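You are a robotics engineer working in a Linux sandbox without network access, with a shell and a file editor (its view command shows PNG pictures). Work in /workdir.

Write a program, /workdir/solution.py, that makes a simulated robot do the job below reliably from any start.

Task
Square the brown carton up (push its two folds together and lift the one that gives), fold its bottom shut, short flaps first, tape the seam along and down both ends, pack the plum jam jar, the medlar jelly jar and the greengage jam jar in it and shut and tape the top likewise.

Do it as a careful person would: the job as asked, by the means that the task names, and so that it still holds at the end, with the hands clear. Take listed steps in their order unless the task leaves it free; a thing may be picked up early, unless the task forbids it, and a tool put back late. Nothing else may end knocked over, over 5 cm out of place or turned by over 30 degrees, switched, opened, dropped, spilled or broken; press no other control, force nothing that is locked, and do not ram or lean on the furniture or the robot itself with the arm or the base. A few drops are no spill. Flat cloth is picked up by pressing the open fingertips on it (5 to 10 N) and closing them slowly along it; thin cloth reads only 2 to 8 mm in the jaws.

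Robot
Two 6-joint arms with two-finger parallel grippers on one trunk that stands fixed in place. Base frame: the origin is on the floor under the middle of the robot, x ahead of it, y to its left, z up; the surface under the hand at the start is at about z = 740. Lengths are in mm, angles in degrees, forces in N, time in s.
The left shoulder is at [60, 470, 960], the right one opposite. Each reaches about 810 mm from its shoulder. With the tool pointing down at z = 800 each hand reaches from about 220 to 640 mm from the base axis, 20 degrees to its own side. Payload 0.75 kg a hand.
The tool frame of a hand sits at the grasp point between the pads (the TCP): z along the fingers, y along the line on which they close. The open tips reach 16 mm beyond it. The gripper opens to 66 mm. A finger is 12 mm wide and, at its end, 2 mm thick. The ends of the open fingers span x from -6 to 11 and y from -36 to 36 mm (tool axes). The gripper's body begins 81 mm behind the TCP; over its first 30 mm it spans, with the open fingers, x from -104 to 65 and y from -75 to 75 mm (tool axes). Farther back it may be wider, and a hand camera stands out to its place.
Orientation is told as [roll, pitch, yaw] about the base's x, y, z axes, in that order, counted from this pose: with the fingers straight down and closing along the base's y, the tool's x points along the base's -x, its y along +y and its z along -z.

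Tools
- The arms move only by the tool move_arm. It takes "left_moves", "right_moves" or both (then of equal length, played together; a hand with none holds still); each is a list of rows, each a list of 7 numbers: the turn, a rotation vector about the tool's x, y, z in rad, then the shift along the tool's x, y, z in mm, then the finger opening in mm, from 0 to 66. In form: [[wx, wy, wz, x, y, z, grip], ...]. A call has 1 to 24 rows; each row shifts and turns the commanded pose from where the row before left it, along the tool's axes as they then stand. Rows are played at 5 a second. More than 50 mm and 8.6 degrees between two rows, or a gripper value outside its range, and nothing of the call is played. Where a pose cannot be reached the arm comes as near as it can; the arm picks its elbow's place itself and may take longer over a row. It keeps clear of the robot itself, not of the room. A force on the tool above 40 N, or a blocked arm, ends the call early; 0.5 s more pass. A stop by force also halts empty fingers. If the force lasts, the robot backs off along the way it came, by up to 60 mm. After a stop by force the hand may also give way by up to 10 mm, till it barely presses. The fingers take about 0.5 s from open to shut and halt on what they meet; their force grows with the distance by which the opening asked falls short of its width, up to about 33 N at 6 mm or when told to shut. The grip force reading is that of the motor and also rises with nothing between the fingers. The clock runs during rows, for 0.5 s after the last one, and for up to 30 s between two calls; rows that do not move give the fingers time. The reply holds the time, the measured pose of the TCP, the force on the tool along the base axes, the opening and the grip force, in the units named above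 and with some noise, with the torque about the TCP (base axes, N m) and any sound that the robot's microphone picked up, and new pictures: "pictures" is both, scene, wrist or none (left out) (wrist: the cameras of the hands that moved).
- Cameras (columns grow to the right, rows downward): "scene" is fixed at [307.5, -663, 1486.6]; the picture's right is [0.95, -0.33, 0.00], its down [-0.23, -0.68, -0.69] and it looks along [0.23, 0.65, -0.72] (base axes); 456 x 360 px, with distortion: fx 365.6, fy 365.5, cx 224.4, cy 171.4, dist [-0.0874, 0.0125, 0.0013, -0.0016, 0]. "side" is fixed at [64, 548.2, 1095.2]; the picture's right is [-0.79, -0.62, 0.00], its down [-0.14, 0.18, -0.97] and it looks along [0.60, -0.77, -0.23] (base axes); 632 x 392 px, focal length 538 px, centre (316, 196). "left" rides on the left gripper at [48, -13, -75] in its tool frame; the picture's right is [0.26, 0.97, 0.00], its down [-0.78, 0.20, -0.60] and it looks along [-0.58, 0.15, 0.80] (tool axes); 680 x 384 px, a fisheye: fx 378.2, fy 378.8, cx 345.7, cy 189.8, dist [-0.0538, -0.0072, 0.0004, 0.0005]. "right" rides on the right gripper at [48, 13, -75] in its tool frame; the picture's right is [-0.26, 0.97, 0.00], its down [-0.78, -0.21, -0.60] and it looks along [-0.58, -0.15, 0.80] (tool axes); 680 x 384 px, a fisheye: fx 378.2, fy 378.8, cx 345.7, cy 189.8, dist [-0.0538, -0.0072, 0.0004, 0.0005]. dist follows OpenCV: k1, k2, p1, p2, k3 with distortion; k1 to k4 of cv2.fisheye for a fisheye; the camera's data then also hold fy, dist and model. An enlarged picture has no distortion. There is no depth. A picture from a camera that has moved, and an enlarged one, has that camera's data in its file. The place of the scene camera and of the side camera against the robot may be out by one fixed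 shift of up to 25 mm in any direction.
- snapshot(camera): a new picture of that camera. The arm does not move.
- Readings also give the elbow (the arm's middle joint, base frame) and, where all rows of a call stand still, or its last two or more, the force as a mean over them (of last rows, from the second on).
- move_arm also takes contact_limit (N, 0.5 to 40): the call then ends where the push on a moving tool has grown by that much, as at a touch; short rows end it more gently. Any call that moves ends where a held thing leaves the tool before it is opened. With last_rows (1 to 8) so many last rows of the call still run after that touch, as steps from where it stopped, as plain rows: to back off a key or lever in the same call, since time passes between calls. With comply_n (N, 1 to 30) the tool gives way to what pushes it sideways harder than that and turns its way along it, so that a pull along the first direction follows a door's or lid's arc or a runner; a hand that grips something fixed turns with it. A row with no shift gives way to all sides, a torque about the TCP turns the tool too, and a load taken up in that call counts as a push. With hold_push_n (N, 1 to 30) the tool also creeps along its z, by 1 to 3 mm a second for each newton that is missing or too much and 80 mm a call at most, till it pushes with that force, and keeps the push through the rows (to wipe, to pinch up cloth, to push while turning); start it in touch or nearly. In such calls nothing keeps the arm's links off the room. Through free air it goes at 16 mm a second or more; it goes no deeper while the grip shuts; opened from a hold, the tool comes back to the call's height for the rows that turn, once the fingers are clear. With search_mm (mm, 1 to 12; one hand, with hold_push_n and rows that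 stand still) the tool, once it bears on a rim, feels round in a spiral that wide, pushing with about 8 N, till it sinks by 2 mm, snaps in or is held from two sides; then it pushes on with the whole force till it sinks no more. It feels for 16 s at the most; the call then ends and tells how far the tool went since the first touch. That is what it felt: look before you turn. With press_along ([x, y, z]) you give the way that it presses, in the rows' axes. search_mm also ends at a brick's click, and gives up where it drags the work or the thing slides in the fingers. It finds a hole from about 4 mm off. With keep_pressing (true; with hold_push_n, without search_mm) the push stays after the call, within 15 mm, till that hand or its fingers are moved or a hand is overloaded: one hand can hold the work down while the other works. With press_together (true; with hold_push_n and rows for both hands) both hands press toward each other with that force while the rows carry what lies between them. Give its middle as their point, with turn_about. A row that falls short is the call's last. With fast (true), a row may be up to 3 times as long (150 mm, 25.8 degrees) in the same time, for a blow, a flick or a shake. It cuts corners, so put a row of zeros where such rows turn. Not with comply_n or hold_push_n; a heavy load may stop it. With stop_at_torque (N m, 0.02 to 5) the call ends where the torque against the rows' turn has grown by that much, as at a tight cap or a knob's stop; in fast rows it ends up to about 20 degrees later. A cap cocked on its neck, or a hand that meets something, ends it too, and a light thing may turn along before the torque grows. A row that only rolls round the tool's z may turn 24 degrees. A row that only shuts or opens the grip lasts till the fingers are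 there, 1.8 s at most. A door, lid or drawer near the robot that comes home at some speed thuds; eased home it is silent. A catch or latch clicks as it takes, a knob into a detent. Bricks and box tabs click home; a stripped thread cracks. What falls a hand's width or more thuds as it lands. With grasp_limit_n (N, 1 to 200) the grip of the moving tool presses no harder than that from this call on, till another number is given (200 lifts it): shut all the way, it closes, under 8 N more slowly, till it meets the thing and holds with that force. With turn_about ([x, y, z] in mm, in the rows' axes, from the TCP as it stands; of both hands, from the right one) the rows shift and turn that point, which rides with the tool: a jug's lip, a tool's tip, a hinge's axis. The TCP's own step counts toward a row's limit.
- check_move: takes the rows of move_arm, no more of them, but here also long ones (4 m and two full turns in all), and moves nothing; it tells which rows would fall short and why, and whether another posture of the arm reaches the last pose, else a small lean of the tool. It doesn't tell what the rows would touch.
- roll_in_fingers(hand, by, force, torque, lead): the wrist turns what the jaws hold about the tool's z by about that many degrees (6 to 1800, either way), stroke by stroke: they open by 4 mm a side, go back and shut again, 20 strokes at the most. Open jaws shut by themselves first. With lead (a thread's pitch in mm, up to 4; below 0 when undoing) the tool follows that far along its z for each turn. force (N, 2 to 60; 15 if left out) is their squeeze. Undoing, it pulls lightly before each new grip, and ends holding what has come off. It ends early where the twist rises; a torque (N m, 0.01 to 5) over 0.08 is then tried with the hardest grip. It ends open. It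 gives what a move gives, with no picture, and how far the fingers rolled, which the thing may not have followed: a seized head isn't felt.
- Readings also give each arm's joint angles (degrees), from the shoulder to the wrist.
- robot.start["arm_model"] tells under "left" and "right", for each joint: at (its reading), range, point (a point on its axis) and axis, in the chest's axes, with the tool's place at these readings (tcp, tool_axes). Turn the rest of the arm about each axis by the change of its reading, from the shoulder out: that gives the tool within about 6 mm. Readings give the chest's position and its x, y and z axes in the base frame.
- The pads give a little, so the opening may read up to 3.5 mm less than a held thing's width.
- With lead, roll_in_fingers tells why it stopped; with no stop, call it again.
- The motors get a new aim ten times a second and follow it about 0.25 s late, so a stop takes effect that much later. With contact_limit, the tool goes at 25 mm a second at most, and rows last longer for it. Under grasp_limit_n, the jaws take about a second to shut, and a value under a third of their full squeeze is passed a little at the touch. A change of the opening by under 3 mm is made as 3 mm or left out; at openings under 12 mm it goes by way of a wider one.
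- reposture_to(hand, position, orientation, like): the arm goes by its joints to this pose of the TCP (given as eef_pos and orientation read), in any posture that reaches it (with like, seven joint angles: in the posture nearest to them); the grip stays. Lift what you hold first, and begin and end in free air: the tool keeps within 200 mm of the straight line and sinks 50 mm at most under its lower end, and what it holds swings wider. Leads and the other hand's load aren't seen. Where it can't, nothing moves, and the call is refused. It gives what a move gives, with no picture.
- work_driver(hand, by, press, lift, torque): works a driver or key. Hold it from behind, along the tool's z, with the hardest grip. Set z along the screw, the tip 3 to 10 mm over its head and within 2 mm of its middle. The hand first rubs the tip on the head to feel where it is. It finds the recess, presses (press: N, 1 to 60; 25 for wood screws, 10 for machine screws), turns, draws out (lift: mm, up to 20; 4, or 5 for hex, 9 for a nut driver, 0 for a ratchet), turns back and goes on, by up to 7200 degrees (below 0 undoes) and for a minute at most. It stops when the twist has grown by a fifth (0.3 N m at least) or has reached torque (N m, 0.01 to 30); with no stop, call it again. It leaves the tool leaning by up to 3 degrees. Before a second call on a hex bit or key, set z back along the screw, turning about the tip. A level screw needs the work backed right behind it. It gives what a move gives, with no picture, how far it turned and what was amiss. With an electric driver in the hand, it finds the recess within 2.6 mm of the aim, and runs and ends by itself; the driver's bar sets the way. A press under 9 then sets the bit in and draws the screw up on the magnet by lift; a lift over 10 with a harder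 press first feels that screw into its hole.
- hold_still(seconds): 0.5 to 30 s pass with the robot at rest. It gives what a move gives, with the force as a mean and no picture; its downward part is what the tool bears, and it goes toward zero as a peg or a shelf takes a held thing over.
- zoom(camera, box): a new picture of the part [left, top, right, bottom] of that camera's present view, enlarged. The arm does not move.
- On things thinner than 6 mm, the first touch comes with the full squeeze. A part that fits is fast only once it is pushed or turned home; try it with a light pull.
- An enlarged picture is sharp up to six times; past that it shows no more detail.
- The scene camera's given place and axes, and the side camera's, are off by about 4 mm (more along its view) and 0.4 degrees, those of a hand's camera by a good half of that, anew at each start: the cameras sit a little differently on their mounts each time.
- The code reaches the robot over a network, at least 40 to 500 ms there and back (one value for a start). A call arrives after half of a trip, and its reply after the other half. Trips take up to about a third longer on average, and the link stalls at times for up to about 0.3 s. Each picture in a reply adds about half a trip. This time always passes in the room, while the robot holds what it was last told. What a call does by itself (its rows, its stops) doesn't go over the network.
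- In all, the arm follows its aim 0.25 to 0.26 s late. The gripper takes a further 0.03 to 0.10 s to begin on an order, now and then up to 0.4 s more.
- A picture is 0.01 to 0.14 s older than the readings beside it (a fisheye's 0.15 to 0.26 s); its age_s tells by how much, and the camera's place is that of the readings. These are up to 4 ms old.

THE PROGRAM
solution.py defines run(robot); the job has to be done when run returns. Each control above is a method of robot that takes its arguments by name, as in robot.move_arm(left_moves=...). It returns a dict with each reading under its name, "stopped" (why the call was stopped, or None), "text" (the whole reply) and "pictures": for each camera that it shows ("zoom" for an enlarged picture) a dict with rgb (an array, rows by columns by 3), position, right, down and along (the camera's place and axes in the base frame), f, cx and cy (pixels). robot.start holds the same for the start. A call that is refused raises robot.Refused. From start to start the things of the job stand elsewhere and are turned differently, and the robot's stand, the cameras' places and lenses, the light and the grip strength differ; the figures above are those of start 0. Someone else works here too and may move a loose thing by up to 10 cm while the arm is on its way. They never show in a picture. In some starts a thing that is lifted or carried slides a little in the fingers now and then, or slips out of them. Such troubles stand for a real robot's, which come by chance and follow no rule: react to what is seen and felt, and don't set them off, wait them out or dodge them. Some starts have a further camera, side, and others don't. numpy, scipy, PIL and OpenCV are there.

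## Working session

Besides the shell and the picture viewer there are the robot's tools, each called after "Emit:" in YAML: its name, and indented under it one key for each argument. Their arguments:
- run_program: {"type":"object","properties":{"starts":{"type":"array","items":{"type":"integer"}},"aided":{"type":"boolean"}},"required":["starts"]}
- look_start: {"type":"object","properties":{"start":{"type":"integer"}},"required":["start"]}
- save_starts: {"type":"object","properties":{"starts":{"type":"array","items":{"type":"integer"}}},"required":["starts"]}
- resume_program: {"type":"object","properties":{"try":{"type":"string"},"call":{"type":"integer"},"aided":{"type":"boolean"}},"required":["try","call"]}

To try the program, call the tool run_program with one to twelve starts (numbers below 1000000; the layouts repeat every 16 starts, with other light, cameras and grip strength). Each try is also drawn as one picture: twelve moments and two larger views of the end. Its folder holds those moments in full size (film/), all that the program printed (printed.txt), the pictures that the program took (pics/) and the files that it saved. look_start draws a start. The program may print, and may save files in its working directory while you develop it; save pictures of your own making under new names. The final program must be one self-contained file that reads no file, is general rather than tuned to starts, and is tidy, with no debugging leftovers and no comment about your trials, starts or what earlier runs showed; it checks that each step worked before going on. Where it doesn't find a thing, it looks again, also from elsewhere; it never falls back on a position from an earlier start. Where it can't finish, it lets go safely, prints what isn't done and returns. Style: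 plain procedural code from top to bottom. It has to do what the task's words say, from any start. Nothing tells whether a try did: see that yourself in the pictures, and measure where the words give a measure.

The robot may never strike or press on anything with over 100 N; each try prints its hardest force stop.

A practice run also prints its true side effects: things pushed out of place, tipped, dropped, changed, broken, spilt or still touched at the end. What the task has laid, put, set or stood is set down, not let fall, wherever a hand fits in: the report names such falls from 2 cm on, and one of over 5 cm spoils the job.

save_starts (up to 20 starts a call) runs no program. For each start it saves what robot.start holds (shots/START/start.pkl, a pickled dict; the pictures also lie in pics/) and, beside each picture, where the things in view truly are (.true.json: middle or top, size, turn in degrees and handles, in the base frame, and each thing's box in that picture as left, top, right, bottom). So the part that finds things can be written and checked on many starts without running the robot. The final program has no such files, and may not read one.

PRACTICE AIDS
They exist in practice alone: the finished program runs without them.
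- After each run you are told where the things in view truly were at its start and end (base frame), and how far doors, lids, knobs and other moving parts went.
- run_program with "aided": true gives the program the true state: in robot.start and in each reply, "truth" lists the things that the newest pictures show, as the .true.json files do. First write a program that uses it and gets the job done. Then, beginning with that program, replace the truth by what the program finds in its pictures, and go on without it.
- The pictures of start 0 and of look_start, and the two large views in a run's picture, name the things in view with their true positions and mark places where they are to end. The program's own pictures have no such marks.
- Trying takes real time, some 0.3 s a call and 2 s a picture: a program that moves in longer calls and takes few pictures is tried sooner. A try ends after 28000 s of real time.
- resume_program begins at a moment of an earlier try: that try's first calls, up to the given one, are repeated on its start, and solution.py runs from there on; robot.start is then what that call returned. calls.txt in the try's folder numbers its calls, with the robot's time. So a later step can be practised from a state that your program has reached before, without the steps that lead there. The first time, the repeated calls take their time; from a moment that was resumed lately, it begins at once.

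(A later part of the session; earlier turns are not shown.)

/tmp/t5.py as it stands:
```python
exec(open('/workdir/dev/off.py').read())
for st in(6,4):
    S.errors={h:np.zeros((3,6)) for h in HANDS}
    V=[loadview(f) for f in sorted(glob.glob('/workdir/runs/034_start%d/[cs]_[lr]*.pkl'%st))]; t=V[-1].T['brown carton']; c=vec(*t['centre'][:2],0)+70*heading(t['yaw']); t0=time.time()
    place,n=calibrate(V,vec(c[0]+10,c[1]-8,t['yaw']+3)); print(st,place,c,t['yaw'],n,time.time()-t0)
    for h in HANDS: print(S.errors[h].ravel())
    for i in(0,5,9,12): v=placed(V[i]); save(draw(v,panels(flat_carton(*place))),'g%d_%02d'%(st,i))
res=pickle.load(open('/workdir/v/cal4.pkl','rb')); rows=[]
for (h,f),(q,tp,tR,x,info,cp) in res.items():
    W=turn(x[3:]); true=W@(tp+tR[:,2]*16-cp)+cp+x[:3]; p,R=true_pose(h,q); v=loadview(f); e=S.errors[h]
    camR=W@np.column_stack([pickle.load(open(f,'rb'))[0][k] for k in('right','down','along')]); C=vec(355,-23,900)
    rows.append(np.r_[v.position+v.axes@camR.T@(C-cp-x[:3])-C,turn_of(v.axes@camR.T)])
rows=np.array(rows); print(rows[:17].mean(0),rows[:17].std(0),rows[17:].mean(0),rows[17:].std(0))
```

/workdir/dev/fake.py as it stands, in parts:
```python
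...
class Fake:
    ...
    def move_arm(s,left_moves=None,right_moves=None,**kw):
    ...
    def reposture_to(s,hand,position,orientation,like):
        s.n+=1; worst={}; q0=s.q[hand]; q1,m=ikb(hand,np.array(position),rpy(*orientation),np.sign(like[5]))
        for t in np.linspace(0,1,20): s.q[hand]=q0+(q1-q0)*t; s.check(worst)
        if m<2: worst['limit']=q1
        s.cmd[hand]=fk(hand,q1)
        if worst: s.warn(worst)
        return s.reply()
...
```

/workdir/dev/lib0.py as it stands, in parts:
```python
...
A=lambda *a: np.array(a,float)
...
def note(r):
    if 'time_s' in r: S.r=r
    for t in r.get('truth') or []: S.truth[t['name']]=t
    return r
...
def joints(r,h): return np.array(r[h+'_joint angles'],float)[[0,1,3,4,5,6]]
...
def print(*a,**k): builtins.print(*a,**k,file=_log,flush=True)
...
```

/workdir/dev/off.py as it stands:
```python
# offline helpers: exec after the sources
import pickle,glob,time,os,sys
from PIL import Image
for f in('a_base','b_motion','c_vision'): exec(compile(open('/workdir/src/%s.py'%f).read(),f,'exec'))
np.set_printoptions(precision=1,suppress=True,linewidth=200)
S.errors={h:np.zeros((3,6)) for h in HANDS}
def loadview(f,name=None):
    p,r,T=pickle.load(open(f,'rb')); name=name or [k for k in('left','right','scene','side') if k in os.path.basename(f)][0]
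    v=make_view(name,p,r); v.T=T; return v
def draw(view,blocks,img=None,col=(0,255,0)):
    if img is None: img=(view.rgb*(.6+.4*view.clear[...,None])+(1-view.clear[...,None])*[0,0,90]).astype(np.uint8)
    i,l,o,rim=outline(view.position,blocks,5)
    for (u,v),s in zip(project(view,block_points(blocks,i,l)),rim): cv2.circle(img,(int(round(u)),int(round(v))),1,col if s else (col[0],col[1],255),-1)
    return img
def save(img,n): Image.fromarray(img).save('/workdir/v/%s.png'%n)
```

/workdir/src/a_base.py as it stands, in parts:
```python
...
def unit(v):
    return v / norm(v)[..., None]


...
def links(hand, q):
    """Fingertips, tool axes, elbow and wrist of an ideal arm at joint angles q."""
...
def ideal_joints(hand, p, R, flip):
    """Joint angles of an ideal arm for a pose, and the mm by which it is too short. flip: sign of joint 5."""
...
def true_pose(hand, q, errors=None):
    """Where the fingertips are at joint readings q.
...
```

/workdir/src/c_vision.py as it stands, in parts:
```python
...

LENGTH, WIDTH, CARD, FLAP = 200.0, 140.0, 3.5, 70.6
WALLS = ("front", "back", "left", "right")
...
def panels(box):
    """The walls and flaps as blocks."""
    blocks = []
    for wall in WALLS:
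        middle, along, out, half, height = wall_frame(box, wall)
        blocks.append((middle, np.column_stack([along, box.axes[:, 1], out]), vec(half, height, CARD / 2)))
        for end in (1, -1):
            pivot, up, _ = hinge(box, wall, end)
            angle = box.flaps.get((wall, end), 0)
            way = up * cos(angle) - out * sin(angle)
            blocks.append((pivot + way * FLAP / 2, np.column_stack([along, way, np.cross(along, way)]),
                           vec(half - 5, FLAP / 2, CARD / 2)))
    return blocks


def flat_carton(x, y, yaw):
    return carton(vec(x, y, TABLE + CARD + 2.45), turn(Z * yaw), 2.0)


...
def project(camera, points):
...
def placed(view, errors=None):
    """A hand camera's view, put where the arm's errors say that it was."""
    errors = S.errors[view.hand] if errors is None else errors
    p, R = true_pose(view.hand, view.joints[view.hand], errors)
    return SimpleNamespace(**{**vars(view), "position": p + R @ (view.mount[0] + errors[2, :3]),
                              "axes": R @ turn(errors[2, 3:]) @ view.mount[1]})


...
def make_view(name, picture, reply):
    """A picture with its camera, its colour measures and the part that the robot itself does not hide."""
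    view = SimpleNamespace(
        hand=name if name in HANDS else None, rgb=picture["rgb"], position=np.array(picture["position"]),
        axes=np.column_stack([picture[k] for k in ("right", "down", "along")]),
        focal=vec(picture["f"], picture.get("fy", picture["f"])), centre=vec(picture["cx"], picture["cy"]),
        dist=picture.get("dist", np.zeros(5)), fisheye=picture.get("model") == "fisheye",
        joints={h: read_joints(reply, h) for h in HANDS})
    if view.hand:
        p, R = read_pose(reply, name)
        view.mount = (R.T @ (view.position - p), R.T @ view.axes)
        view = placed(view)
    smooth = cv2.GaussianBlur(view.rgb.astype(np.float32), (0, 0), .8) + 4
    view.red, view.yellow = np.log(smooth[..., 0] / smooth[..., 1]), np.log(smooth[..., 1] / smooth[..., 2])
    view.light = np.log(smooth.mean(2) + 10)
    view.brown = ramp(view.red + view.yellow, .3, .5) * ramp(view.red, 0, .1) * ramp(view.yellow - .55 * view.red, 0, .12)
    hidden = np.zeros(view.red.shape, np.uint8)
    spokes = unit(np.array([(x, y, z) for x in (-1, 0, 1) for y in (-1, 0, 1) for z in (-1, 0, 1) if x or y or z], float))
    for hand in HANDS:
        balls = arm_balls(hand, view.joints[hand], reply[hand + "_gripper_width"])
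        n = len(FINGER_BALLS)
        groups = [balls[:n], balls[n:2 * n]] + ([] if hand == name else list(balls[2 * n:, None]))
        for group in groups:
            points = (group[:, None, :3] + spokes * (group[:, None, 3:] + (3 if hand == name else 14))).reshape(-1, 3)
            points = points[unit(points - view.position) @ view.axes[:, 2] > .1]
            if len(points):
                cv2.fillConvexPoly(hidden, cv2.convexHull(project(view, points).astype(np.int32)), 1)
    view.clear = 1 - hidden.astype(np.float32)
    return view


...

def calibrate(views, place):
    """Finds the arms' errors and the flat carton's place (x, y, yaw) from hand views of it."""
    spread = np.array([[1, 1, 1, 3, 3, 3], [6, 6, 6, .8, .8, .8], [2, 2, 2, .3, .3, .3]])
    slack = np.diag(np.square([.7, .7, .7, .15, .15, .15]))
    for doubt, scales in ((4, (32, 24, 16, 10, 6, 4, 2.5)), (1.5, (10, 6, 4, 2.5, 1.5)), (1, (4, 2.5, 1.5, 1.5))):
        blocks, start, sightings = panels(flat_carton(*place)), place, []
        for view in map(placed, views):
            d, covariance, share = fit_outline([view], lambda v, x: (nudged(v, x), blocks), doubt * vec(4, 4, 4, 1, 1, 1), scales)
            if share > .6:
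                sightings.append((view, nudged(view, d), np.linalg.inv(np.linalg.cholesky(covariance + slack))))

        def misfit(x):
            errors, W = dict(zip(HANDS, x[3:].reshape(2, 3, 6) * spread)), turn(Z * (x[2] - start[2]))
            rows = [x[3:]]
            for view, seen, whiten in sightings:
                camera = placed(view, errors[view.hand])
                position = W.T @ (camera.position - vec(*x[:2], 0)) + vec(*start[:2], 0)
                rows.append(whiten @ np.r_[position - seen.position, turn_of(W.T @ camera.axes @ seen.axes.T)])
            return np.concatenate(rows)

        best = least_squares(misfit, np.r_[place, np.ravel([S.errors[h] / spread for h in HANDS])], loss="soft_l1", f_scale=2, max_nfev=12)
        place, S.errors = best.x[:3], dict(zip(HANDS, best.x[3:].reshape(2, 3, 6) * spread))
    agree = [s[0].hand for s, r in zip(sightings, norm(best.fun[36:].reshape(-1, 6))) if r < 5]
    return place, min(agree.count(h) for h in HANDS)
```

```bash
cd /workdir; cat /tmp/t6.py | head -40; echo ----; cat /tmp/t7.py | head -40; head -8 runs/034_start4/calls.txt | cut -c1-200; tail -3 runs/032_start4/calls.txt | cut -c1-200; cat dev/mont.py
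```

```text
exec(open('/workdir/dev/off.py').read())
np.set_printoptions(precision=2)
S.errors={'left':np.array([[.3,-.3,-.3,-1.9,2.6,3],[0]*6,[0]*6],float),'right':np.array([[.6,-.3,-.2,-2.9,2.1,-2.4],[0]*6,[0]*6],float)}
E0={h:S.errors[h].copy() for h in HANDS}
F=[loadview(f) for f in sorted(glob.glob('/workdir/runs/034_start4/[cs]_[lr]*.pkl'))]; V=[loadview(f) for f in sorted(glob.glob('/workdir/runs/033_start4/c_*.pkl'))]
for v in F: v.flat=True
for v in V: v.flat=False
import functools
@functools.lru_cache(200)
def blocks(flat,y):
    global FLAP,LENGTH,WIDTH
    y=np.array(y); FLAP=70.6+y[6]; LENGTH=200+y[7]; WIDTH=140+y[7]
    if flat: b=flat_carton(408.4+y[0],-64.7+y[1],-79+y[2]); b.middle=b.middle+Z*y[9]
    else: b=carton(vec(355+y[3],-23+y[4],859+y[10]),turn(Z*(-97+y[5]))@turn(X*-90)@turn(Y*y[11]*0+X*0)@turn(vec(y[12],0,y[13])),89.6+y[11],{('back',-1):-1.5,('front',-1):.4,('right',-1):.9,('front',1):1.4})
    return [(m,a,h+y[8]) for m,a,h in panels(b)]
def model(v,x):
    k=HANDS.index(v.hand); return placed(v,E0[v.hand]+x[18*k:18*k+18].reshape(3,6)),blocks(v.flat,tuple(x[36:]))
for name,b in(('nobase',.001),('base',1)):
    sp=np.r_[([1,1,1,3,3,3]+[6*b]*3+[.8*b]*3+[2,2,2,.3,.3,.3])*2,[10,10,2]*2,3,3,2,5,5,1,2,2]
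    x,cov,sh=fit_outline(F+V,model,sp,(8,5,3,2,1.5,1.5)); print(name,sh)
    for k,h in enumerate(HANDS): print((E0[h]+x[18*k:18*k+18].reshape(3,6)).ravel())
    print('flat',x[36:39],'stand',x[39:42],'flap,len,dil',x[42:45],'dz',x[45:47],'sq,tilt',x[47:])
----
src=open('/tmp/t6.py').read().split('import functools')[0]; exec(src)
exec(open('/workdir/src/c_vision.py').read().split('def edge_evidence')[1].split('def fit_outline')[0].join(['def edge_evidence','']).replace('''    def pixels(values, offset=0):
        camera, blocks = model(values)
        return project(camera, block_points(blocks, index, local + offset))
''','''    h0=np.array([b[2] for b in blocks])[index]
    def pixels(values, offset=0):
        camera, blocks = model(values)
        return project(camera, block_points(blocks, index, local*np.array([b[2] for b in blocks])[index]/h0 + offset))
'''))
import functools
@functools.lru_cache(200)
def blocks(flat,y):
    global FLAP,LENGTH,WIDTH
    y=np.array(y); FLAP=70.6+y[6+(8 if flat else 0)]; LENGTH=200+y[7]; WIDTH=140+y[7]
    if flat: b=flat_carton(408.4+y[0],-64.7+y[1],-79+y[2]); b.middle=b.middle+Z*y[9]
    else: b=carton(vec(355+y[3],-23+y[4],859+y[10]),turn(Z*(-97+y[5]))@turn(X*-90)@turn(vec(y[12],0,y[13])),89.6+y[11],{('back',-1):-1.5,('front',-1):.4,('right',-1):.9,('front',1):1.4})
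    return [(m,a,h+vec(y[15],0,y[8])) for m,a,h in panels(b)]
def model(v,x):
    k=HANDS.index(v.hand); c=placed(v,E0[v.hand]+x[18*k:18*k+18].reshape(3,6)); c.focal=c.focal*(1+x[52+k]/100); return c,blocks(v.flat,tuple(x[36:52]))
for name,b,ln,f in(('nobase',.001,3,1),('fixlen',1,.001,1),('fixf',1,.001,.001)):
    sp=np.r_[([1,1,1,3,3,3]+[6*b]*3+[.8*b]*3+[2,2,2,.3,.3,.3])*2,[10,10,2]*2,3,ln,1,5,5,1,2,2,3,2,f,f]
    x,cov,sh=fit_outline(F+V,model,sp,(8,5,3,2,1.5,1.5)); print(name,sh)
    for k,h in enumerate(HANDS): print((E0[h]+x[18*k:18*k+18].reshape(3,6)).ravel())
    print('flat',x[36:39],'stand',x[39:42],'flap,len,thick',x[42:45],'dz',x[45:47],'sq,tilt',x[47:50],'flatflap,ends',x[50:52],'f',x[52:])
x[42:45]=0; x[50:52]=0
for n,v in(('a',F[12]),('b',V[25])):
    c,B=model(v,x); big=cv2.resize(v.rgb,None,fx=3,fy=3,interpolation=cv2.INTER_CUBIC); i,l,o,rim=outline(c.position,B,6)
    uv=project(c,block_points(B,i,l))
    for (u,w),s in zip(uv*3+1,rim): cv2.circle(big,(int(round(u)),int(round(w))),1,(0,255,0) if s else(0,255,255),-1)
    m=np.median(uv*3,0).astype(int); save(big[max(0,m[1]-380):m[1]+330,max(0,m[0]-370):m[0]+370],n+'1')
1 2.2 s move_arm
2 3.5 s hold_still
3 3.7 s snapshot
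4 4.2 s snapshot
5 6.8 s move_arm
6 8.1 s hold_still
7 8.3 s snapshot
8 8.7 s snapshot
139 252.9 s move_arm
140 253.1 s snapshot
141 253.5 s snapshot
import sys,glob
from PIL import Image, ImageDraw
# usage: mont.py cols scale files...
cols=int(sys.argv[1]); sc=float(sys.argv[2]); fs=sys.argv[3:]
ims=[Image.open(f).convert('RGB') for f in fs]
ims=[i.resize((int(i.width*sc),int(i.height*sc)),Image.LANCZOS) for i in ims]
w=max(i.width for i in ims); h=max(i.height for i in ims)
M=Image.new('RGB',(w*cols,h*((len(ims)+cols-1)//cols)))
for k,i in enumerate(ims):
    d=ImageDraw.Draw(i); t=fs[k].split('/')[-1][:-4]; d.rectangle([0,0,6*len(t)+4,12],fill='black'); d.text((2,0),t,fill='yellow'); M.paste(i,((k%cols)*w,(k//cols)*h))
M.save('/workdir/v/a.png')
```

```bash
cd /workdir; time python3 /tmp/t7.py
```

```text
nobase 0.8046473029045643
[ 0.65 -0.21 -0.15 -1.98  2.63  2.92  0.   -0.    0.   -0.    0.   -0.   -1.76  3.48  2.67 -0.24 -0.28 -0.06]
[ 1.18 -0.15 -0.12 -2.89  2.15 -2.37  0.    0.   -0.   -0.   -0.    0.    0.32 -0.68  0.36 -0.17 -0.03  0.02]
flat [-6.96 -0.12 -0.06] stand [-8.34 -0.64  0.23] flap,len,thick [-1.17 -1.42 -0.85] dz [1.63 2.29] sq,tilt [0.07 0.53 0.17] flatflap,ends [-1.1   1.77] f [-0.72 -0.58]
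fixlen 0.8067459670848949
[ 0.38 -0.67 -0.06 -2.06  2.65  2.57  1.63 -0.7  -2.95 -0.12  0.49 -0.05 -1.55  3.45  1.72 -0.4  -0.17 -0.06]
[ 0.85 -0.04 -0.1  -2.9   2.17 -2.25  1.64  1.33 -0.16 -0.18 -0.26  0.16  1.54  0.36 -0.65 -0.05 -0.1   0.01]
flat [-4.   -0.89 -0.16] stand [-5.15 -0.75  0.07] flap,len,thick [-0.44 -0.   -0.88] dz [0.91 1.23] sq,tilt [ 0.08  0.51 -0.09] flatflap,ends [-0.5   1.52] f [-0.98 -0.88]
fixf 0.8139570087798971
[ 0.38 -0.66 -0.07 -2.05  2.64  2.61  1.59 -0.75 -2.31 -0.06  0.49 -0.05 -0.09  2.98 -0.65 -0.38 -0.14 -0.06]
[ 0.84 -0.06 -0.12 -2.9   2.17 -2.31  1.53  1.34 -0.05 -0.19 -0.22  0.15  2.99  0.43 -2.51 -0.09 -0.11  0.01]
flat [-3.91 -0.85 -0.16] stand [-5.04 -0.73  0.09] flap,len,thick [-0.42 -0.   -0.9 ] dz [0.56 1.1 ] sq,tilt [ 0.01  0.53 -0.1 ] flatflap,ends [-0.73  1.16] f [-0. -0.]
real	0m17.915s
user	0m19.511s
sys	0m0.661s
```

```bash
cd /workdir; python3 - <<'E'
s=open('src/c_vision.py').read()
s=s.replace("200.0, 140.0, 3.5, 70.6","200.0, 140.0, 3.5, 70.0")
s=s.replace("vec(half - 5, FLAP / 2, CARD / 2)))","vec(half - 3.8, FLAP / 2, CARD / 2)))")
s=s.replace('''def flat_carton(''','''def brown_part(box):
    """The panels as they look: their cut edges are dark."""
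    return [(middle, axes, half - vec(0, 0, .9)) for middle, axes, half in panels(box)]


def flat_carton(''')
s=s.replace("blocks, start, sightings = panels(flat_carton(*place))","blocks, start, sightings = brown_part(flat_carton(*place))")
s=s.replace("[6, 6, 6, .8, .8, .8]","[2.5, 2.5, 2.5, .3, .3, .3]")
s=s.replace("(group[:, None, 3:] + (3 if hand == name else 14))","(group[:, None, 3:] + (5 if hand == name else 14))")
open('src/c_vision.py','w').write(s)
E
python3 /tmp/t5.py; python3 dev/mont.py 2 .8 v/g4_00.png v/g4_09.png v/g6_05.png v/g6_12.png
```

```text
6 [ 260.5 -230.   -92.8] [ 265.6 -226.     0. ] -92.0 8 3.858785390853882
[ 0.4  0.3 -0.7  0.8 -0.2 -2.8 -0.   0.9 -2.4  0.  -0.1 -0.  -1.5  1.1 -0.   0.1 -0.1  0. ]
[ 0.3  0.   0.3 -2.5  2.   2.7  0.  -0.9 -3.2 -0.  -0.2  0.  -3.8 -1.2  3.5 -0.3  0.1  0. ]
4 [404.3 -65.7 -78.8] [408.4 -64.7   0. ] -79.0 5 3.7326300144195557
[ 0.5 -0.3 -0.2 -1.8  2.5  3.1  0.1 -0.3 -1.4  0.   0.  -0.  -0.6  1.5 -0.8 -0.1  0.  -0.1]
[ 0.8 -0.4  0.  -3.   2.1 -2.6 -0.1  0.3 -1.1 -0.  -0.   0.1  1.4 -0.1 -1.3  0.1  0.1 -0. ]
[-6.1 -0.9 -1.4 -0.3 -1.   0.2] [1.1 1.5 1.6 0.3 0.3 0.4] [-5.6 -1.4 -1.   0.1 -0.9  0.3] [2.  1.2 0.8 0.3 0.2 0.2]
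```

View /workdir/v/a.png

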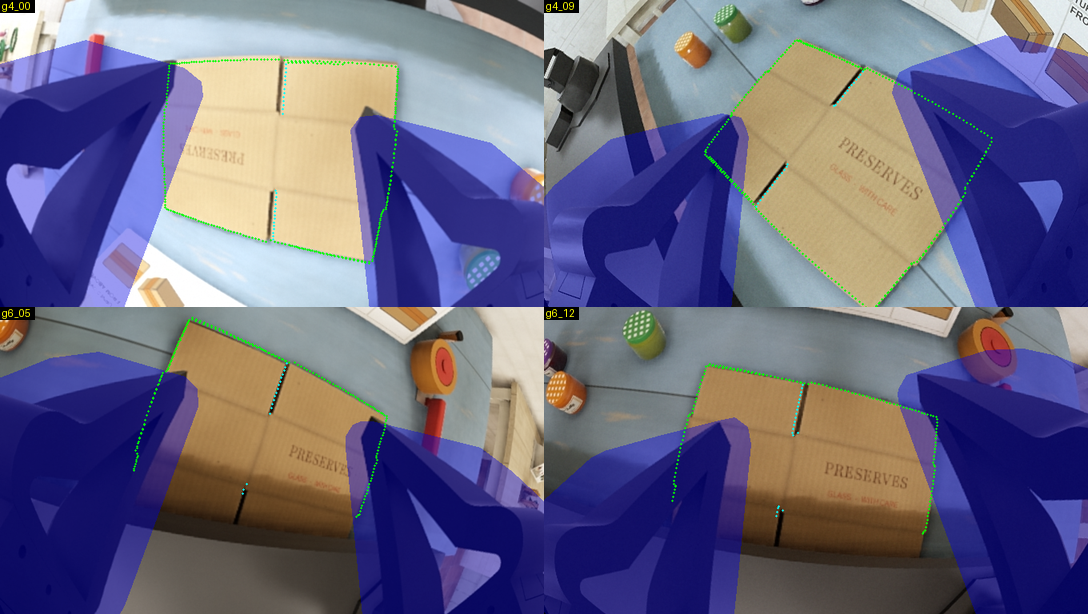

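```bash
cd /workdir; cat > /tmp/t8.py <<'E'
exec(open('/workdir/dev/off.py').read())
for k,f in enumerate(('034_start4/c_left_00','034_start4/c_right_01','034_start6/c_left_05','034_start6/c_right_04')):
    v=loadview('/workdir/runs/%s.pkl'%f); p,R=true_pose(v.hand,v.joints[v.hand])
    big=cv2.resize(v.rgb,None,fx=4,fy=4,interpolation=cv2.INTER_CUBIC); out=[]
    for s in(1,-1):
        P=np.array([(x,s*y,z) for x in(-6,6) for y in(33,35) for z in(0,)],float); uv=project(v,P@R.T+p)*4+1.5
        for u in uv: cv2.circle(big,tuple(int(a) for a in u),3,(0,255,0),-1)
        P=np.array([(x,s*33,z) for x in(-11,11) for z in(-16,)],float)
        for u in project(v,P@R.T+p)*4+1.5: cv2.circle(big,tuple(int(a) for a in u),3,(255,0,0),-1)
        m=uv.mean(0).astype(int); out.append(big[m[1]-120:m[1]+160,m[0]-130:m[0]+130])
    save(np.hstack(out),'h%d'%k)
E
python3 /tmp/t8.py; python3 dev/mont.py 2 1 v/h[0-3].png
```

```text
(no output)
```

View /workdir/v/a.png

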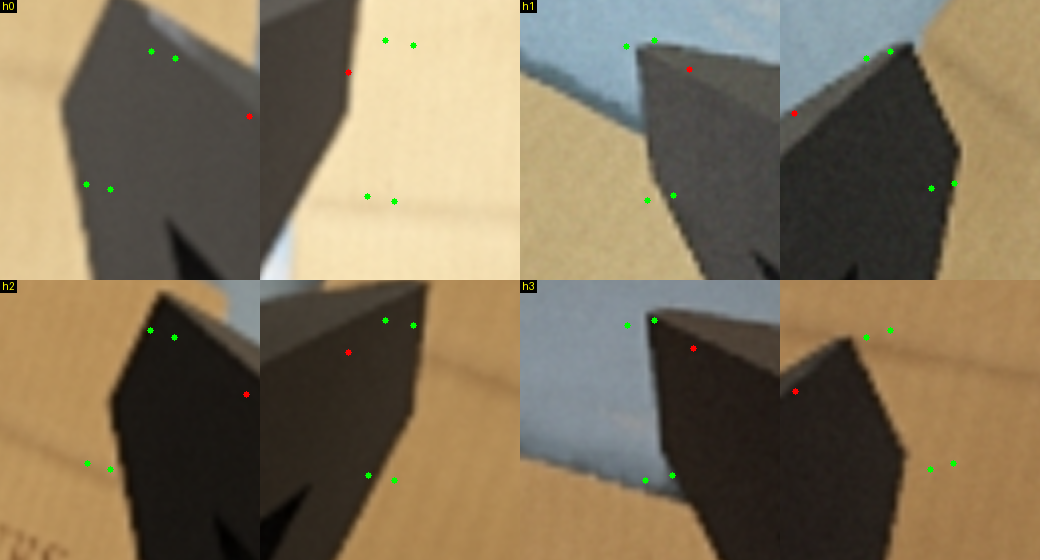

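```bash
cd /workdir; cat > /tmp/t9.py <<'E'
exec(open('/workdir/dev/off.py').read())
np.set_printoptions(precision=2)
rows=[];ims=[]
for st in range(16):
    r=pickle.load(open('/workdir/shots/%d/start.pkl'%st,'rb'))
    for h in HANDS:
        v=make_view(h,r['pictures'][h],r); p,R=true_pose(h,v.joints[h]); g=r[h+'_gripper_width']/2
        gray=cv2.GaussianBlur(v.rgb.max(2).astype(np.float32),(0,0),.7)
        U=[]
        for s in(1,-1):
            uv=project(v,p+R@vec(5,s*(g+1),0)); ins=project(v,p+R@vec(0,s*g,-12)).astype(int)
            x0,y0=(uv-35).astype(int); W=gray[y0:y0+70,x0:x0+70]; dark=np.median(gray[ins[1]:ins[1]+15,ins[0]-3:ins[0]+3]); bg=np.median(W[:12])
            m=W<(min(dark,90)+bg)/2+5; ys,xs=np.nonzero(m); 
            if bg<120: continue
            sc=ys+s*xs*.35; k=sc<sc.min()+1.5; U.append((s,vec(xs[k].mean()+x0,ys[k].mean()+y0),uv))
            im=cv2.resize(v.rgb[y0:y0+70,x0:x0+70],None,fx=2,fy=2); cv2.circle(im,(int(xs[k].mean()*2),int(ys[k].mean()*2)),2,(255,0,0),-1); ims.append(im)
        for s,u,uv in U:
            x=least_squares(lambda x:project(v,p+R@vec(x[0],s*(g+x[1]),0))-u,[5,1]).x; rows.append((SIDE[h],s,*x))
rows=np.array(rows)
for a in(1,-1):
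    for s in(1,-1):
        k=rows[(rows[:,0]==a)&(rows[:,1]==s),2:]; print(a,s,len(k),np.median(k,0),k.std(0))
ims+=[ims[0]*0]*(-len(ims)%9); save(np.vstack([np.hstack(ims[i:i+9]) for i in range(0,min(len(ims),36),9)]),'a')
E
python3 /tmp/t9.py
```

```text
1 1 16 [9.05 0.48] [1.36 3.61]
1 -1 16 [13.55  2.09] [3.01 5.19]
-1 1 16 [ 8.67 -0.1 ] [3.01 2.84]
-1 -1 16 [8.35 0.16] [2.5  2.99]
```

View /workdir/v/a.png

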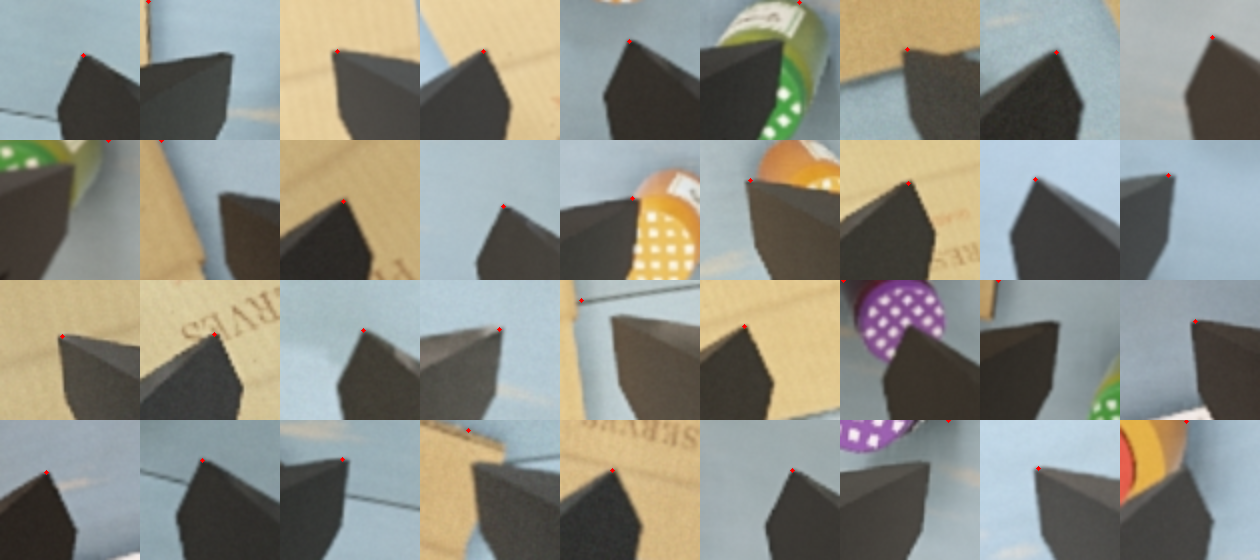

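```bash
cd /workdir; cat > /tmp/t10.py <<'E'
exec(open('/workdir/dev/off.py').read())
np.set_printoptions(precision=2)
for st in(4,6):
  L=pickle.load(open('/workdir/runs/034_start%d/servo.pkl'%st,'rb'))
  for h in HANDS:
    rows=[]
    for hh,q0,q1,(p,R),F,n in L:
        if hh!=h or n==0: continue
        q=ideal_joints(h,p+R[:,2]*16,R,1)[0]; tip,Rt,e,w=links(h,q); rad=unit((w-SHOULDER[h])*[1,1,0])
        rows.append((q-q1,q1-q0,[(e-SHOULDER[h])@rad/300,(w-e)@rad/300,Rt[:,2]@rad],Rt,q))
    E=np.array([r[0] for r in rows]); D=np.array([r[1] for r in rows]); G=np.array([r[2] for r in rows]); print(st,h,len(E))
    for j in range(6):
        k=np.abs(D[:,j])>2; A=np.c_[np.sign(D[k,j]),np.ones(k.sum())]
        if j in(1,2): A=np.c_[A,G[k]]
        c=np.linalg.lstsq(A,E[k,j],rcond=None)[0]; print('  q',j+1,c,'res %.2f'%(E[k,j]-A@c).std())
E
python3 /tmp/t10.py
```

```text
4 left 60
  q 1 [-0.07  0.12] res 0.16
  q 2 [-0.52 -1.18  0.74  1.07  0.32] res 0.25
  q 3 [-0.49  0.08  0.05  0.07  0.13] res 0.27
  q 4 [-0.41 -0.08] res 0.53
  q 5 [-0.22  0.03] res 0.23
  q 6 [-0.16  0.11] res 0.29
4 right 60
  q 1 [-0.14 -0.49] res 0.56
  q 2 [-0.63 -1.15  0.61  0.85  0.06] res 0.28
  q 3 [-0.52  1.56 -0.32 -1.01  0.13] res 0.24
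  q 4 [-0.28  0.87] res 0.77
  q 5 [-0.25 -0.14] res 0.40
  q 6 [-0.15 -0.21] res 0.53
6 left 12
  q 1 [ 0.03 -0.07] res 0.25
  q 2 [-0.95 -0.63  1.91 -0.05 -0.13] res 0.12
  q 3 [-0.25 -4.46 -1.54  5.21  0.83] res 0.20
  q 4 [-0.39  0.06] res 0.38
  q 5 [-0.18  0.07] res 0.25
  q 6 [-0.25  0.08] res 0.41
6 right 12
  q 1 [-0.    0.03] res 0.20
  q 2 [-0.63 -0.52  0.88  0.27 -0.04] res 0.13
  q 3 [-0.43  2.33 -1.05 -1.92 -0.4 ] res 0.20
  q 4 [-0.01  0.16] res 0.38
  q 5 [-0.16 -0.07] res 0.24
  q 6 [-0.27 -0.05] res 0.40
```

```bash
cd /workdir; cat > src/a_base.py <<'E'
"""Sets up the brown carton, tapes its bottom, packs the three jars and tapes its top.

Lengths are in mm and angles in degrees. A pose is (p, R): the point midway between the
fingertips and the tool's axes as columns, both in the room as the calibrated arms see it.
"""
from types import SimpleNamespace

import cv2
import numpy as np
from scipy.optimize import least_squares
from scipy.spatial.transform import Rotation

X, Y, Z = np.eye(3)
HANDS = ("left", "right")
OTHER = {"left": "right", "right": "left"}
SIDE = {"left": 1, "right": -1}
TABLE = 740.0

# What the program knows as it goes: the robot, its last reply, the calibration, the things.
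S = SimpleNamespace()


class Trouble(Exception):
    """A step did not work."""


# ---------------------------------------------------------------- geometry

CROSS = np.cross(np.eye(3), np.eye(3)[:, None]).reshape(3, 9)


def vec(*values):
    return np.array(values, float)


def norm(v):
    return np.sqrt(np.square(v).sum(-1))


def unit(v):
    return v / norm(v)[..., None]


def level(v):
    return v * vec(1, 1, 0)


def sin(a):
    return np.sin(np.radians(a))


def cos(a):
    return np.cos(np.radians(a))


def azimuth(v):
    return np.degrees(np.arctan2(v[1], v[0]))


def wrap(a, period=360):
    return (a + period / 2) % period - period / 2


def turn(w):
    """The rotation matrices of rotation vectors in degrees."""
    angle = norm(w)[..., None, None] + 1e-12
    K = (w @ CROSS).reshape(w.shape[:-1] + (3, 3)) / angle
    return np.eye(3) + sin(angle) * K + (1 - cos(angle)) * K @ K


def turn_of(R):
    return Rotation.from_matrix(R).as_rotvec(degrees=True)


def heading(a):
    return vec(cos(a), sin(a), 0)


def tool_axes(z, y):
    """The tool's axes with the fingers along z, closing as nearly along y as can be."""
    z = unit(z)
    y = unit(y - z * (y @ z))
    return np.column_stack([np.cross(y, z), y, z])


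def leaning(toward, tilt, closing):
    """The tool's axes, leaning by tilt from upright so that the hand lies toward a level direction."""
    return tool_axes(-toward * sin(tilt) - Z * cos(tilt), closing)


def moved(pose, shift):
    return pose[0] + shift, pose[1]


def between(a, b, share):
    return a[0] + (b[0] - a[0]) * share, turn(turn_of(b[1] @ a[1].T) * share) @ a[1]


def block_distance(points, block):
    """Signed distances of points from a block, given as (middle, axes, half sizes)."""
    middle, axes, half = block
    d = np.abs((points - middle) @ axes) - half
    return norm(np.maximum(d, 0)) + np.minimum(d.max(-1), 0)


# ---------------------------------------------------------------- the arms' model

SHOULDER = {"left": vec(60, 470, 960), "right": vec(60, -470, 960)}
UPPER_ARM, FOREARM, WRIST_TO_TCP, TCP_TO_TIP = vec(60, 0, 300), 300.0, 199.8, vec(2.5, 0, 16)
JOINT_LOW, JOINT_HIGH = vec(-175, -104, 20, -175, -105, -175), vec(175, 70, 178, 175, 126, 175)
TOOL_DOWN = np.diag([-1., 1., -1.])
DECK = (vec(-110, 0, 803), np.eye(3), vec(300, 700, 30))

# Balls (x, y, z from the tips in tool axes, radius) that fill a finger and the rest of the hand.
FINGER_BALLS = np.array([(3, 1, -3, 3), (-3, 1, -3, 3), (0, 4, -14, 7), (8, 8, -30, 8), (-8, 8, -30, 8),
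                         (15, 12, -48, 10), (-15, 12, -48, 10), (16, 15, -70, 13), (-16, 15, -70, 13)], float)
HAND_BALLS = np.array([(-2, y, -106, 23) for y in (-55, -20, 20, 55)] + [
    (-89, -8, -133, 27), (-89, 8, -133, 27), (-47, 0, -128, 20), (-2, 0, -146, 36), (-2, 0, -186, 34),
    (-2, 0, -216, 36), (52, 13, -94, 14), (33, 13, -98, 9)], float)


def links(hand, q):
    """TCP, tool axes, elbow and wrist of an ideal arm at joint angles q, or at each row of them."""
    q1, q2, q3, q4, q5, q6 = np.moveaxis(q, -1, 0)[..., None]
    s = -SIDE[hand]
    R = turn(Z * s * q1)
    elbow = SHOULDER[hand] + R @ turn(Y * q2) @ UPPER_ARM
    R = R @ turn(Y * (q2 + q3 - 90))
    wrist = elbow + R[..., 0] * FOREARM
    R = R @ turn(X * s * q4) @ turn(Y * q5) @ turn(X * s * q6) @ turn(Y * 90)
    return wrist + R[..., 2] * WRIST_TO_TCP, R, elbow, wrist


def ideal_joints(hand, tcp, R, flip):
    """Joint angles of an ideal arm for a pose, and the mm by which it is too short. flip: sign of joint 5."""
    s = -SIDE[hand]
    w = tcp - R[:, 2] * WRIST_TO_TCP - SHOULDER[hand]
    a, b = norm(UPPER_ARM), FOREARM
    d = np.clip(norm(w), 30, a + b - 1)
    crank = np.degrees(np.arctan2(UPPER_ARM[0], UPPER_ARM[2]))
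    q2 = np.degrees(np.arctan2(norm(w[:2]), w[2]) - np.arccos((a * a + d * d - b * b) / (2 * a * d))) - crank
    q3 = 180 - np.degrees(np.arccos((a * a + b * b - d * d) / (2 * a * b))) + crank
    M = (turn(Z * azimuth(w)) @ turn(Y * (q2 + q3 - 90))).T @ R @ turn(Y * -90)
    q5 = flip * np.degrees(np.arccos(np.clip(M[0, 0], -1, 1)))
    q4, q6 = azimuth(flip * vec(-M[2, 0], M[1, 0])), azimuth(flip * vec(M[0, 2], M[0, 1]))
    return vec(s * azimuth(w), q2, q3, s * q4, q5, s * q6), norm(w) - d


def true_pose(hand, q, errors=None):
    """Where the fingertips are at joint readings q.

    An arm's errors are three rows: joint offsets, the shift and turn of its base, those of its camera.
    """
    errors = S.errors[hand] if errors is None else errors
    tcp, R = links(hand, q + errors[0])[:2]
    W = turn(errors[1, 3:])
    return SHOULDER[hand] + (tcp + R @ TCP_TO_TIP - SHOULDER[hand]) @ W.T + errors[1, :3], W @ R


def joints_for(hand, pose, flip):
    """Joint readings that put the fingertips at a pose, and the room left to the nearest limit."""
    errors = S.errors[hand]
    W = turn(errors[1, 3:]).T
    tcp = SHOULDER[hand] + W @ (pose[0] - pose[1] @ TCP_TO_TIP - errors[1, :3] - SHOULDER[hand])
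    q, short = ideal_joints(hand, tcp, W @ pose[1], flip)
    q = q - errors[0]
    return q, min((q - JOINT_LOW).min(), (JOINT_HIGH - q).min(), flip * q[4] - 3) - abs(short)


def flip_of(q):
    return 1 if q[4] >= 0 else -1


def carried(balls, pose):
    """Balls given in tool axes, in the room."""
    centres = balls[:, :3] @ np.swapaxes(pose[1], -1, -2) + pose[0][..., None, :]
    return np.concatenate([centres, np.broadcast_to(balls[:, 3:], centres.shape[:-1] + (1,))], -1)


def hand_balls(hand, opening):
    finger = FINGER_BALLS + vec(0, opening / 2, 0, 0)
    return np.vstack([finger, finger * vec(1, -1, 1, 1), HAND_BALLS * vec(1, -SIDE[hand], 1, 1)])


def arm_balls(hand, q, opening):
    """Balls that fill the fingers, the hand, the arm and what it carries."""
    _, _, elbow, wrist = links(hand, q + S.errors[hand][0])
    arm = [wrist + (elbow - wrist) * t for t in np.linspace(.12, 1, 7)]
    arm = np.stack(arm + [elbow + (SHOULDER[hand] - elbow) * t for t in (.2, .4, .6)], -2)
    pose = true_pose(hand, q)
    return np.concatenate([carried(hand_balls(hand, opening), pose), np.insert(arm, 3, 34, -1),
                           carried(S.load[hand], pose)], -2)


def ball_gap(a, b):
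    return (norm(a[..., None, :3] - b[..., None, :, :3]) - a[..., None, 3] - b[..., None, :, 3]).min((-1, -2))


def block_gap(balls, blocks):
    return np.min([(block_distance(balls[..., :3], b) - balls[..., 3]).min(-1) for b in blocks], 0)

E
cat > src/b_motion.py <<'E'

# ---------------------------------------------------------------- readings

def read_pose(reply, hand):
    """The TCP's pose as the motors tell it."""
    R = Rotation.from_euler("xyz", reply[hand + "_orientation"], degrees=True).as_matrix() @ TOOL_DOWN
    return np.array(reply[hand + "_eef_pos"], float), R


def read_joints(reply, hand):
    coarse = np.delete(np.array(reply[hand + "_joint angles"], float), 2)
    fine = ideal_joints(hand, *read_pose(reply, hand), flip_of(coarse))[0]
    return np.r_[np.clip(fine[:3], coarse[:3] - .05, coarse[:3] + .05), coarse[3:]]


def take(reply):
    S.reply = reply
    S.joints = {hand: read_joints(reply, hand) for hand in HANDS}
    return reply


def where(hand):
    return true_pose(hand, S.joints[hand])


def aimed(hand):
    return true_pose(hand, S.aim[hand])


def lag(hand):
    """How far the fingertips are from where they are told to be."""
    return where(hand)[0] - aimed(hand)[0]


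def width(hand):
    return S.reply[hand + "_gripper_width"]


def wait(seconds):
    take(S.robot.hold_still(seconds=seconds))


# ---------------------------------------------------------------- moving

JOINT_FRICTION = vec(.1, .55, .45, .28, .22, .17)


def command_for(hand, q):
    """The order that brings the joints to q in spite of their friction and the shoulder's sag."""
    S.lead[hand] = np.clip(S.lead[hand] + (q - S.aim[hand]) / .2, -1, 1)
    S.aim[hand] = q
    sag = .7 * sin(q[1] + 11) + .9 * sin(q[1] + q[2]) - 1.1
    return q + S.lead[hand] * JOINT_FRICTION + S.trim[hand] - vec(0, sag, 0, 0, 0, 0)


def start_afresh(hand):
    """Takes the place where the arm stands as its aim."""
    S.aim[hand], S.command[hand] = S.joints[hand], links(hand, S.joints[hand])[:2]
    S.lead[hand], S.trim[hand], S.unsure[hand] = np.zeros(6), np.zeros(6), True


def reposture(hand, q):
    tcp, R = links(hand, q)[:2]
    angles = Rotation.from_matrix(R @ TOOL_DOWN).as_euler("xyz", degrees=True)
    take(S.robot.reposture_to(hand=hand, position=tcp.tolist(), orientation=angles.tolist(), like=np.insert(q, 2, 0).tolist()))
    S.aim[hand], S.command[hand], S.unsure[hand] = q, (tcp, R), False


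def play(track, **options):
    """Plays a track: for each row, by hand, joint angles and an opening. Tells whether it ran to its end."""
    rows = {hand: [] for hand in track[0]}
    for step in track:
        old = dict(S.command)
        for hand, (q, opening) in step.items():
            S.command[hand], S.opening[hand] = links(hand, command_for(hand, q))[:2], opening
        parts = int(max(max(norm(S.command[h][0] - old[h][0]) / 49, norm(turn_of(S.command[h][1] @ old[h][1].T)) / 8.4)
                        for h in step)) + 1
        for hand in step:
            poses = [between(old[hand], S.command[hand], k / parts) for k in range(parts + 1)]
            rows[hand] += [[*np.radians(turn_of(a[1].T @ b[1])).tolist(), *((b[0] - a[0]) @ a[1]).tolist(), float(S.opening[hand])]
                           for a, b in zip(poses, poses[1:])]
    count = len(next(iter(rows.values())))
    for part in np.array_split(np.arange(count), (count + 23) // 24):
        reply = take(S.robot.move_arm(**{h + "_moves": [r[i] for i in part] for h, r in rows.items()}, **options))
        if reply["stopped"] or "out of reach" in reply["text"]:
            note("STOP", reply["stopped"] or [t for t in reply["text"].split("\n") if "out of reach" in t])  #D
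            for hand in rows:
                start_afresh(hand)
            return False
    return True


def glide(*waypoints, speed=20, spin=5, **options):
    """Moves the fingertips along straight lines. A waypoint gives, by hand, (p, R) or (p, R, opening).

    speed and spin are the most mm and degrees of a row.
    """
    hands = [h for h in HANDS if any(h in w for w in waypoints)]
    poses, openings, track = {h: aimed(h) for h in hands}, dict(S.opening), []
    for waypoint in waypoints:
        goals = {h: waypoint.get(h, poses[h])[:2] for h in hands}
        openings.update({h: w[2] for h, w in waypoint.items() if len(w) > 2})
        count = int(max(max(norm(goals[h][0] - poses[h][0]) / speed, norm(turn_of(goals[h][1] @ poses[h][1].T)) / spin)
                        for h in hands) + .99)
        for share in np.linspace(0, 1, max(count, 1) + 1)[1:]:
            found = {h: joints_for(h, between(poses[h], goals[h], share), flip_of(S.aim[h])) for h in hands}
            last = {h: track[-1][h][0] if track else S.aim[h] for h in hands}
            if any(room < 0 or np.abs(q - last[h]).max() > 90 for h, (q, room) in found.items()):
                note("REACH", found)  #D
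                raise Trouble("a move is out of the arm's reach")
            track.append({h: (found[h][0], openings[h]) for h in hands})
        poses = goals
    return play(track, **options)


def shift(hand, by, **options):
    return glide({hand: moved(aimed(hand), by)}, **options)


def grip(hand, opening, **options):
    return play([{hand: (S.aim[hand], opening)}] * 2, **options)


def settle(*hands, within=1.5):
    """Trims the orders till the joints stand where they are aimed. Only for hands in free air."""
    for _ in range(3):
        off = [h for h in hands if norm(lag(h)) > within]
        if not off:
            return
        for hand in off:
            short = S.aim[hand] - S.joints[hand]
            S.trim[hand] = np.clip(S.trim[hand] + short * .9, -2, 2)
            S.lead[hand] = np.clip(S.lead[hand] + short / .1, -1, 1)
        play([{h: (S.aim[h], S.opening[h]) for h in off}] * 2)


# ---------------------------------------------------------------- finding a way

FIXED = [DECK, (vec(0, 0, TABLE - 50), np.eye(3), vec(2000, 2000, 50)), (vec(-60, 0, 1200), np.eye(3), vec(90, 300, 400))] + [
    (p - Z * 60, np.eye(3), vec(60, 80, 80)) for p in SHOULDER.values()]
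PACE = vec(6, 5, 6, 9, 8, 12)
REST = vec(10, -25, 85, 0, 95, 10)


def obstacles(*but):
    return FIXED + [block for name, blocks in S.things.items() if name not in but for block in blocks]


def clearance(hand, q, opening, blocks, other=None):
    """The gap between an arm at q and the blocks or the other arm."""
    balls = arm_balls(hand, q, opening)
    other = arm_balls(OTHER[hand], S.aim[OTHER[hand]], S.opening[OTHER[hand]]) if other is None else other
    return np.minimum(block_gap(balls, blocks), ball_gap(balls, other) - 12)


def joint_line(a, b, pace=PACE):
    return np.linspace(a, b, int(np.abs((b - a) / pace).max()) + 2)[1:]


def find_way(hand, goal, opening):
    """Corners of a free path of the joints, found by growing two random trees toward each other."""
    blocks, start = obstacles(), S.aim[hand]
    ends = np.array([start, goal])
    snug = np.minimum(clearance(hand, ends, opening, blocks), 22) - 2

    def free(a, b):
        q = joint_line(a, b, PACE / 4)
        away = np.abs((q[:, None] - ends) / PACE).max(-1)
        return (clearance(hand, q, opening, blocks) > np.minimum((snug + 4 * away).min(1), 20)).all()

    trees, random = [[[start]], [[goal]]], np.random.default_rng(1)
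    way = [start, goal] if free(start, goal) else None
    for attempt in range(1500):
        if way:
            break
        mine, theirs = trees[attempt % 2], trees[1 - attempt % 2]
        middle = start + (goal - start) * random.random()
        target = middle + (REST - middle) * random.random() * vec(1, 1, 1, .3, .3, .3) + random.normal(size=6) * PACE * 3
        branch = min(mine, key=lambda b: norm((b[-1] - target) / PACE))
        new = joint_line(branch[-1], np.clip(target, JOINT_LOW + 4, JOINT_HIGH - 4), PACE * random.uniform(1, 6))[0]
        if abs(new[4]) > 12 and free(branch[-1], new):
            mine.append(branch + [new])
            other = min(theirs, key=lambda b: norm((b[-1] - new) / PACE))
            if free(new, other[-1]):
                way = (mine[-1] + other[::-1])[::1 if attempt % 2 == 0 else -1]
    if not way:
        raise Trouble("no free way for the %s arm" % hand)
    corners = [0]
    while corners[-1] < len(way) - 1:
        here = corners[-1]
        corners.append(next(k for k in range(len(way) - 1, here, -1) if k == here + 1 or free(way[here], way[k])))
    return [way[k] for k in corners]


def travel(hand, q, opening=None, pace=1.0):
    """Takes an arm through free air to joint angles q."""
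    opening = S.opening[hand] if opening is None else opening
    for _ in range(2):
        if S.unsure[hand]:
            reposture(hand, S.joints[hand])
        S.trim[hand] = np.zeros(6)
        corners = find_way(hand, q, max(opening, S.opening[hand]))
        steps = np.vstack([joint_line(a, b, PACE * pace) for a, b in zip(corners, corners[1:])])
        steps = steps[np.abs(steps[:, 4]) > min(6, abs(q[4]) - .1)]
        flips = np.flatnonzero(np.diff(np.sign(np.r_[S.aim[hand][4], steps[:, 4]])))
        for k, part in enumerate(np.split(steps, flips)):
            if k:
                reposture(hand, part[0])
            if len(part) and not play([{hand: (step, opening)} for step in part]):
                break
        else:
            return
    raise Trouble("the %s arm was stopped on its way" % hand)


def posture(hand, ways, opening=66, but=(), other=None):
    """Of several ways, each a list of poses, the one that the arm follows with most room.

    Returns its number and the joint angles at its first pose.
    """
    best, blocks = (-1e9, None, None), [b for b in obstacles(*but) if b is not FIXED[1]]
    for number, poses in enumerate(ways):
        for flip in (1, -1):
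            q, room = map(np.array, zip(*[joints_for(hand, pose, flip) for pose in poses]))
            if room.min() < 1 or np.abs(np.diff(q, axis=0)).max(initial=0) > 100:
                continue
            gap = clearance(hand, q, opening, blocks, other).min()
            score = min(room.min(), 15) + 2 * min(gap, 12) - .01 * np.abs(q[0] - S.aim[hand]).sum()
            best = max(best, (score, number, q[0]), key=lambda b: b[0])
    if best[1] is None:
        raise Trouble("the %s arm cannot reach" % hand)
    note("posture", hand, *best)  #D
    return best[1:]

E
python3 - <<'E'
s=open('/workdir/src/c_vision.py').read()
s=s.replace('''        p, R = read_pose(reply, name)
        view.mount = (R.T @ (view.position - p), R.T @ view.axes)''','''        tcp, R = read_pose(reply, name)
        view.mount = (R.T @ (view.position - tcp) - TCP_TO_TIP, R.T @ view.axes)''')
s=s.replace('''        balls = arm_balls(hand, view.joints[hand], reply[hand + "_gripper_width"])
        n = len(FINGER_BALLS)
        groups = [balls[:n], balls[n:2 * n]] + ([] if hand == name else list(balls[2 * n:, None]))
        for group in groups:
            points = (group[:, None, :3] + spokes * (group[:, None, 3:] + (5 if hand == name else 14))).reshape(-1, 3)''','''        balls = arm_balls(hand, view.joints[hand], reply[hand + "_gripper_width"])
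        n = len(FINGER_BALLS)
        groups = [balls[:n], balls[n:2 * n]] + ([] if hand == name else list(balls[2 * n:, None]))
        for group in groups:
            points = (group[:, None, :3] + spokes * (group[:, None, 3:] + (3 if hand == name else 14))).reshape(-1, 3)''')
s=s.replace('''def calibrate(views, place):''','''def fingertips(view):
    """Where the corners of the open fingertips should lie in a hand's view."""
    p, R = true_pose(view.hand, view.joints[view.hand], view.errors)
    return project(view, p + np.array([(6, 33.2, 0), (6, -33.2, 0)]) @ R.T)


def find_fingertips(views):
    """Where they do lie. The fingers stand still in the views of a hand, while the room moves."""
    light = np.mean([cv2.GaussianBlur(v.rgb.max(2).astype(np.float32), (0, 0), .7) for v in views], 0)
    corners = []
    for slant, corner in zip((.35, -.35), fingertips(views[0])):
        left, top = (corner - 45).astype(int)
        window = light[top:top + 110, left:left + 90]
        rows, columns = np.nonzero(window < np.percentile(window, [10, 75]).mean())
        height = rows + slant * columns
        highest = height < height.min() + 1.5
        corners.append((left + columns[highest].mean(), top + rows[highest].mean()))
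    return np.array(corners)


def calibrate(views, place):''')
s=s.replace('''                              "axes": R @ turn(errors[2, 3:]) @ view.mount[1]})''','''                              "axes": R @ turn(errors[2, 3:]) @ view.mount[1], "errors": errors})''')
s=s.replace('''    for doubt, scales in ((4,''','''    own = {h: [v for v in views if v.hand == h] for h in HANDS}
    tips = {h: find_fingertips(own[h]) for h in HANDS}
    for doubt, scales in ((4,''')
s=s.replace('''            rows = [x[3:]]
''','''            rows = [x[3:]] + [(fingertips(placed(own[h][0], errors[h])) - tips[h]).ravel() / 1.5 for h in HANDS]
''')
s=s.replace("best.fun[36:]","best.fun[44:]").replace("[2, 2, 2, .3, .3, .3]","[2.3, 2.3, 2.3, .3, .3, .3]")
open('/workdir/src/c_vision.py','w').write(s)
s=open('/workdir/dev/off.py').read()
s=s.replace("S.errors={h:np.zeros((3,6)) for h in HANDS}","S.errors={h:np.zeros((3,6)) for h in HANDS}; S.load={h:np.zeros((0,4)) for h in HANDS}; S.things={}\ndef note(*a): pass")
open('/workdir/dev/off.py','w').write(s)
E
sed -i '/^res=pickle/,$d' /tmp/t5.py; python3 /tmp/t5.py;  python3 dev/mont.py 2 .8 v/g4_00.png v/g4_09.png
```

```text
6 [ 261.1 -229.4  -92.8] [ 265.6 -226.     0. ] -92.0 8 5.367053270339966
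[ 0.4  0.3 -0.7  0.8 -0.2 -3.  -0.   0.5 -2.1  0.  -0.1 -0.   0.2  1.2 -0.2  0.1 -0.2 -0. ]
[ 0.3 -0.1  0.4 -2.5  1.9  2.7  0.  -0.5 -2.  -0.1 -0.2  0.  -2.6 -1.   6.  -0.2 -0.1  0. ]
4 [404.3 -65.6 -79. ] [408.4 -64.7   0. ] -79.0 5 5.124032020568848
[ 0.4 -0.4 -0.1 -1.8  2.5  2.7  0.1 -0.8 -1.   0.   0.  -0.  -0.9  4.5 -0.1 -0.   0.  -0.1]
[ 0.8 -0.3 -0.  -3.   2.1 -2.6 -0.1  0.8 -1.3 -0.  -0.   0.1  1.7 -0.5 -1.9  0.   0.1  0. ]
```

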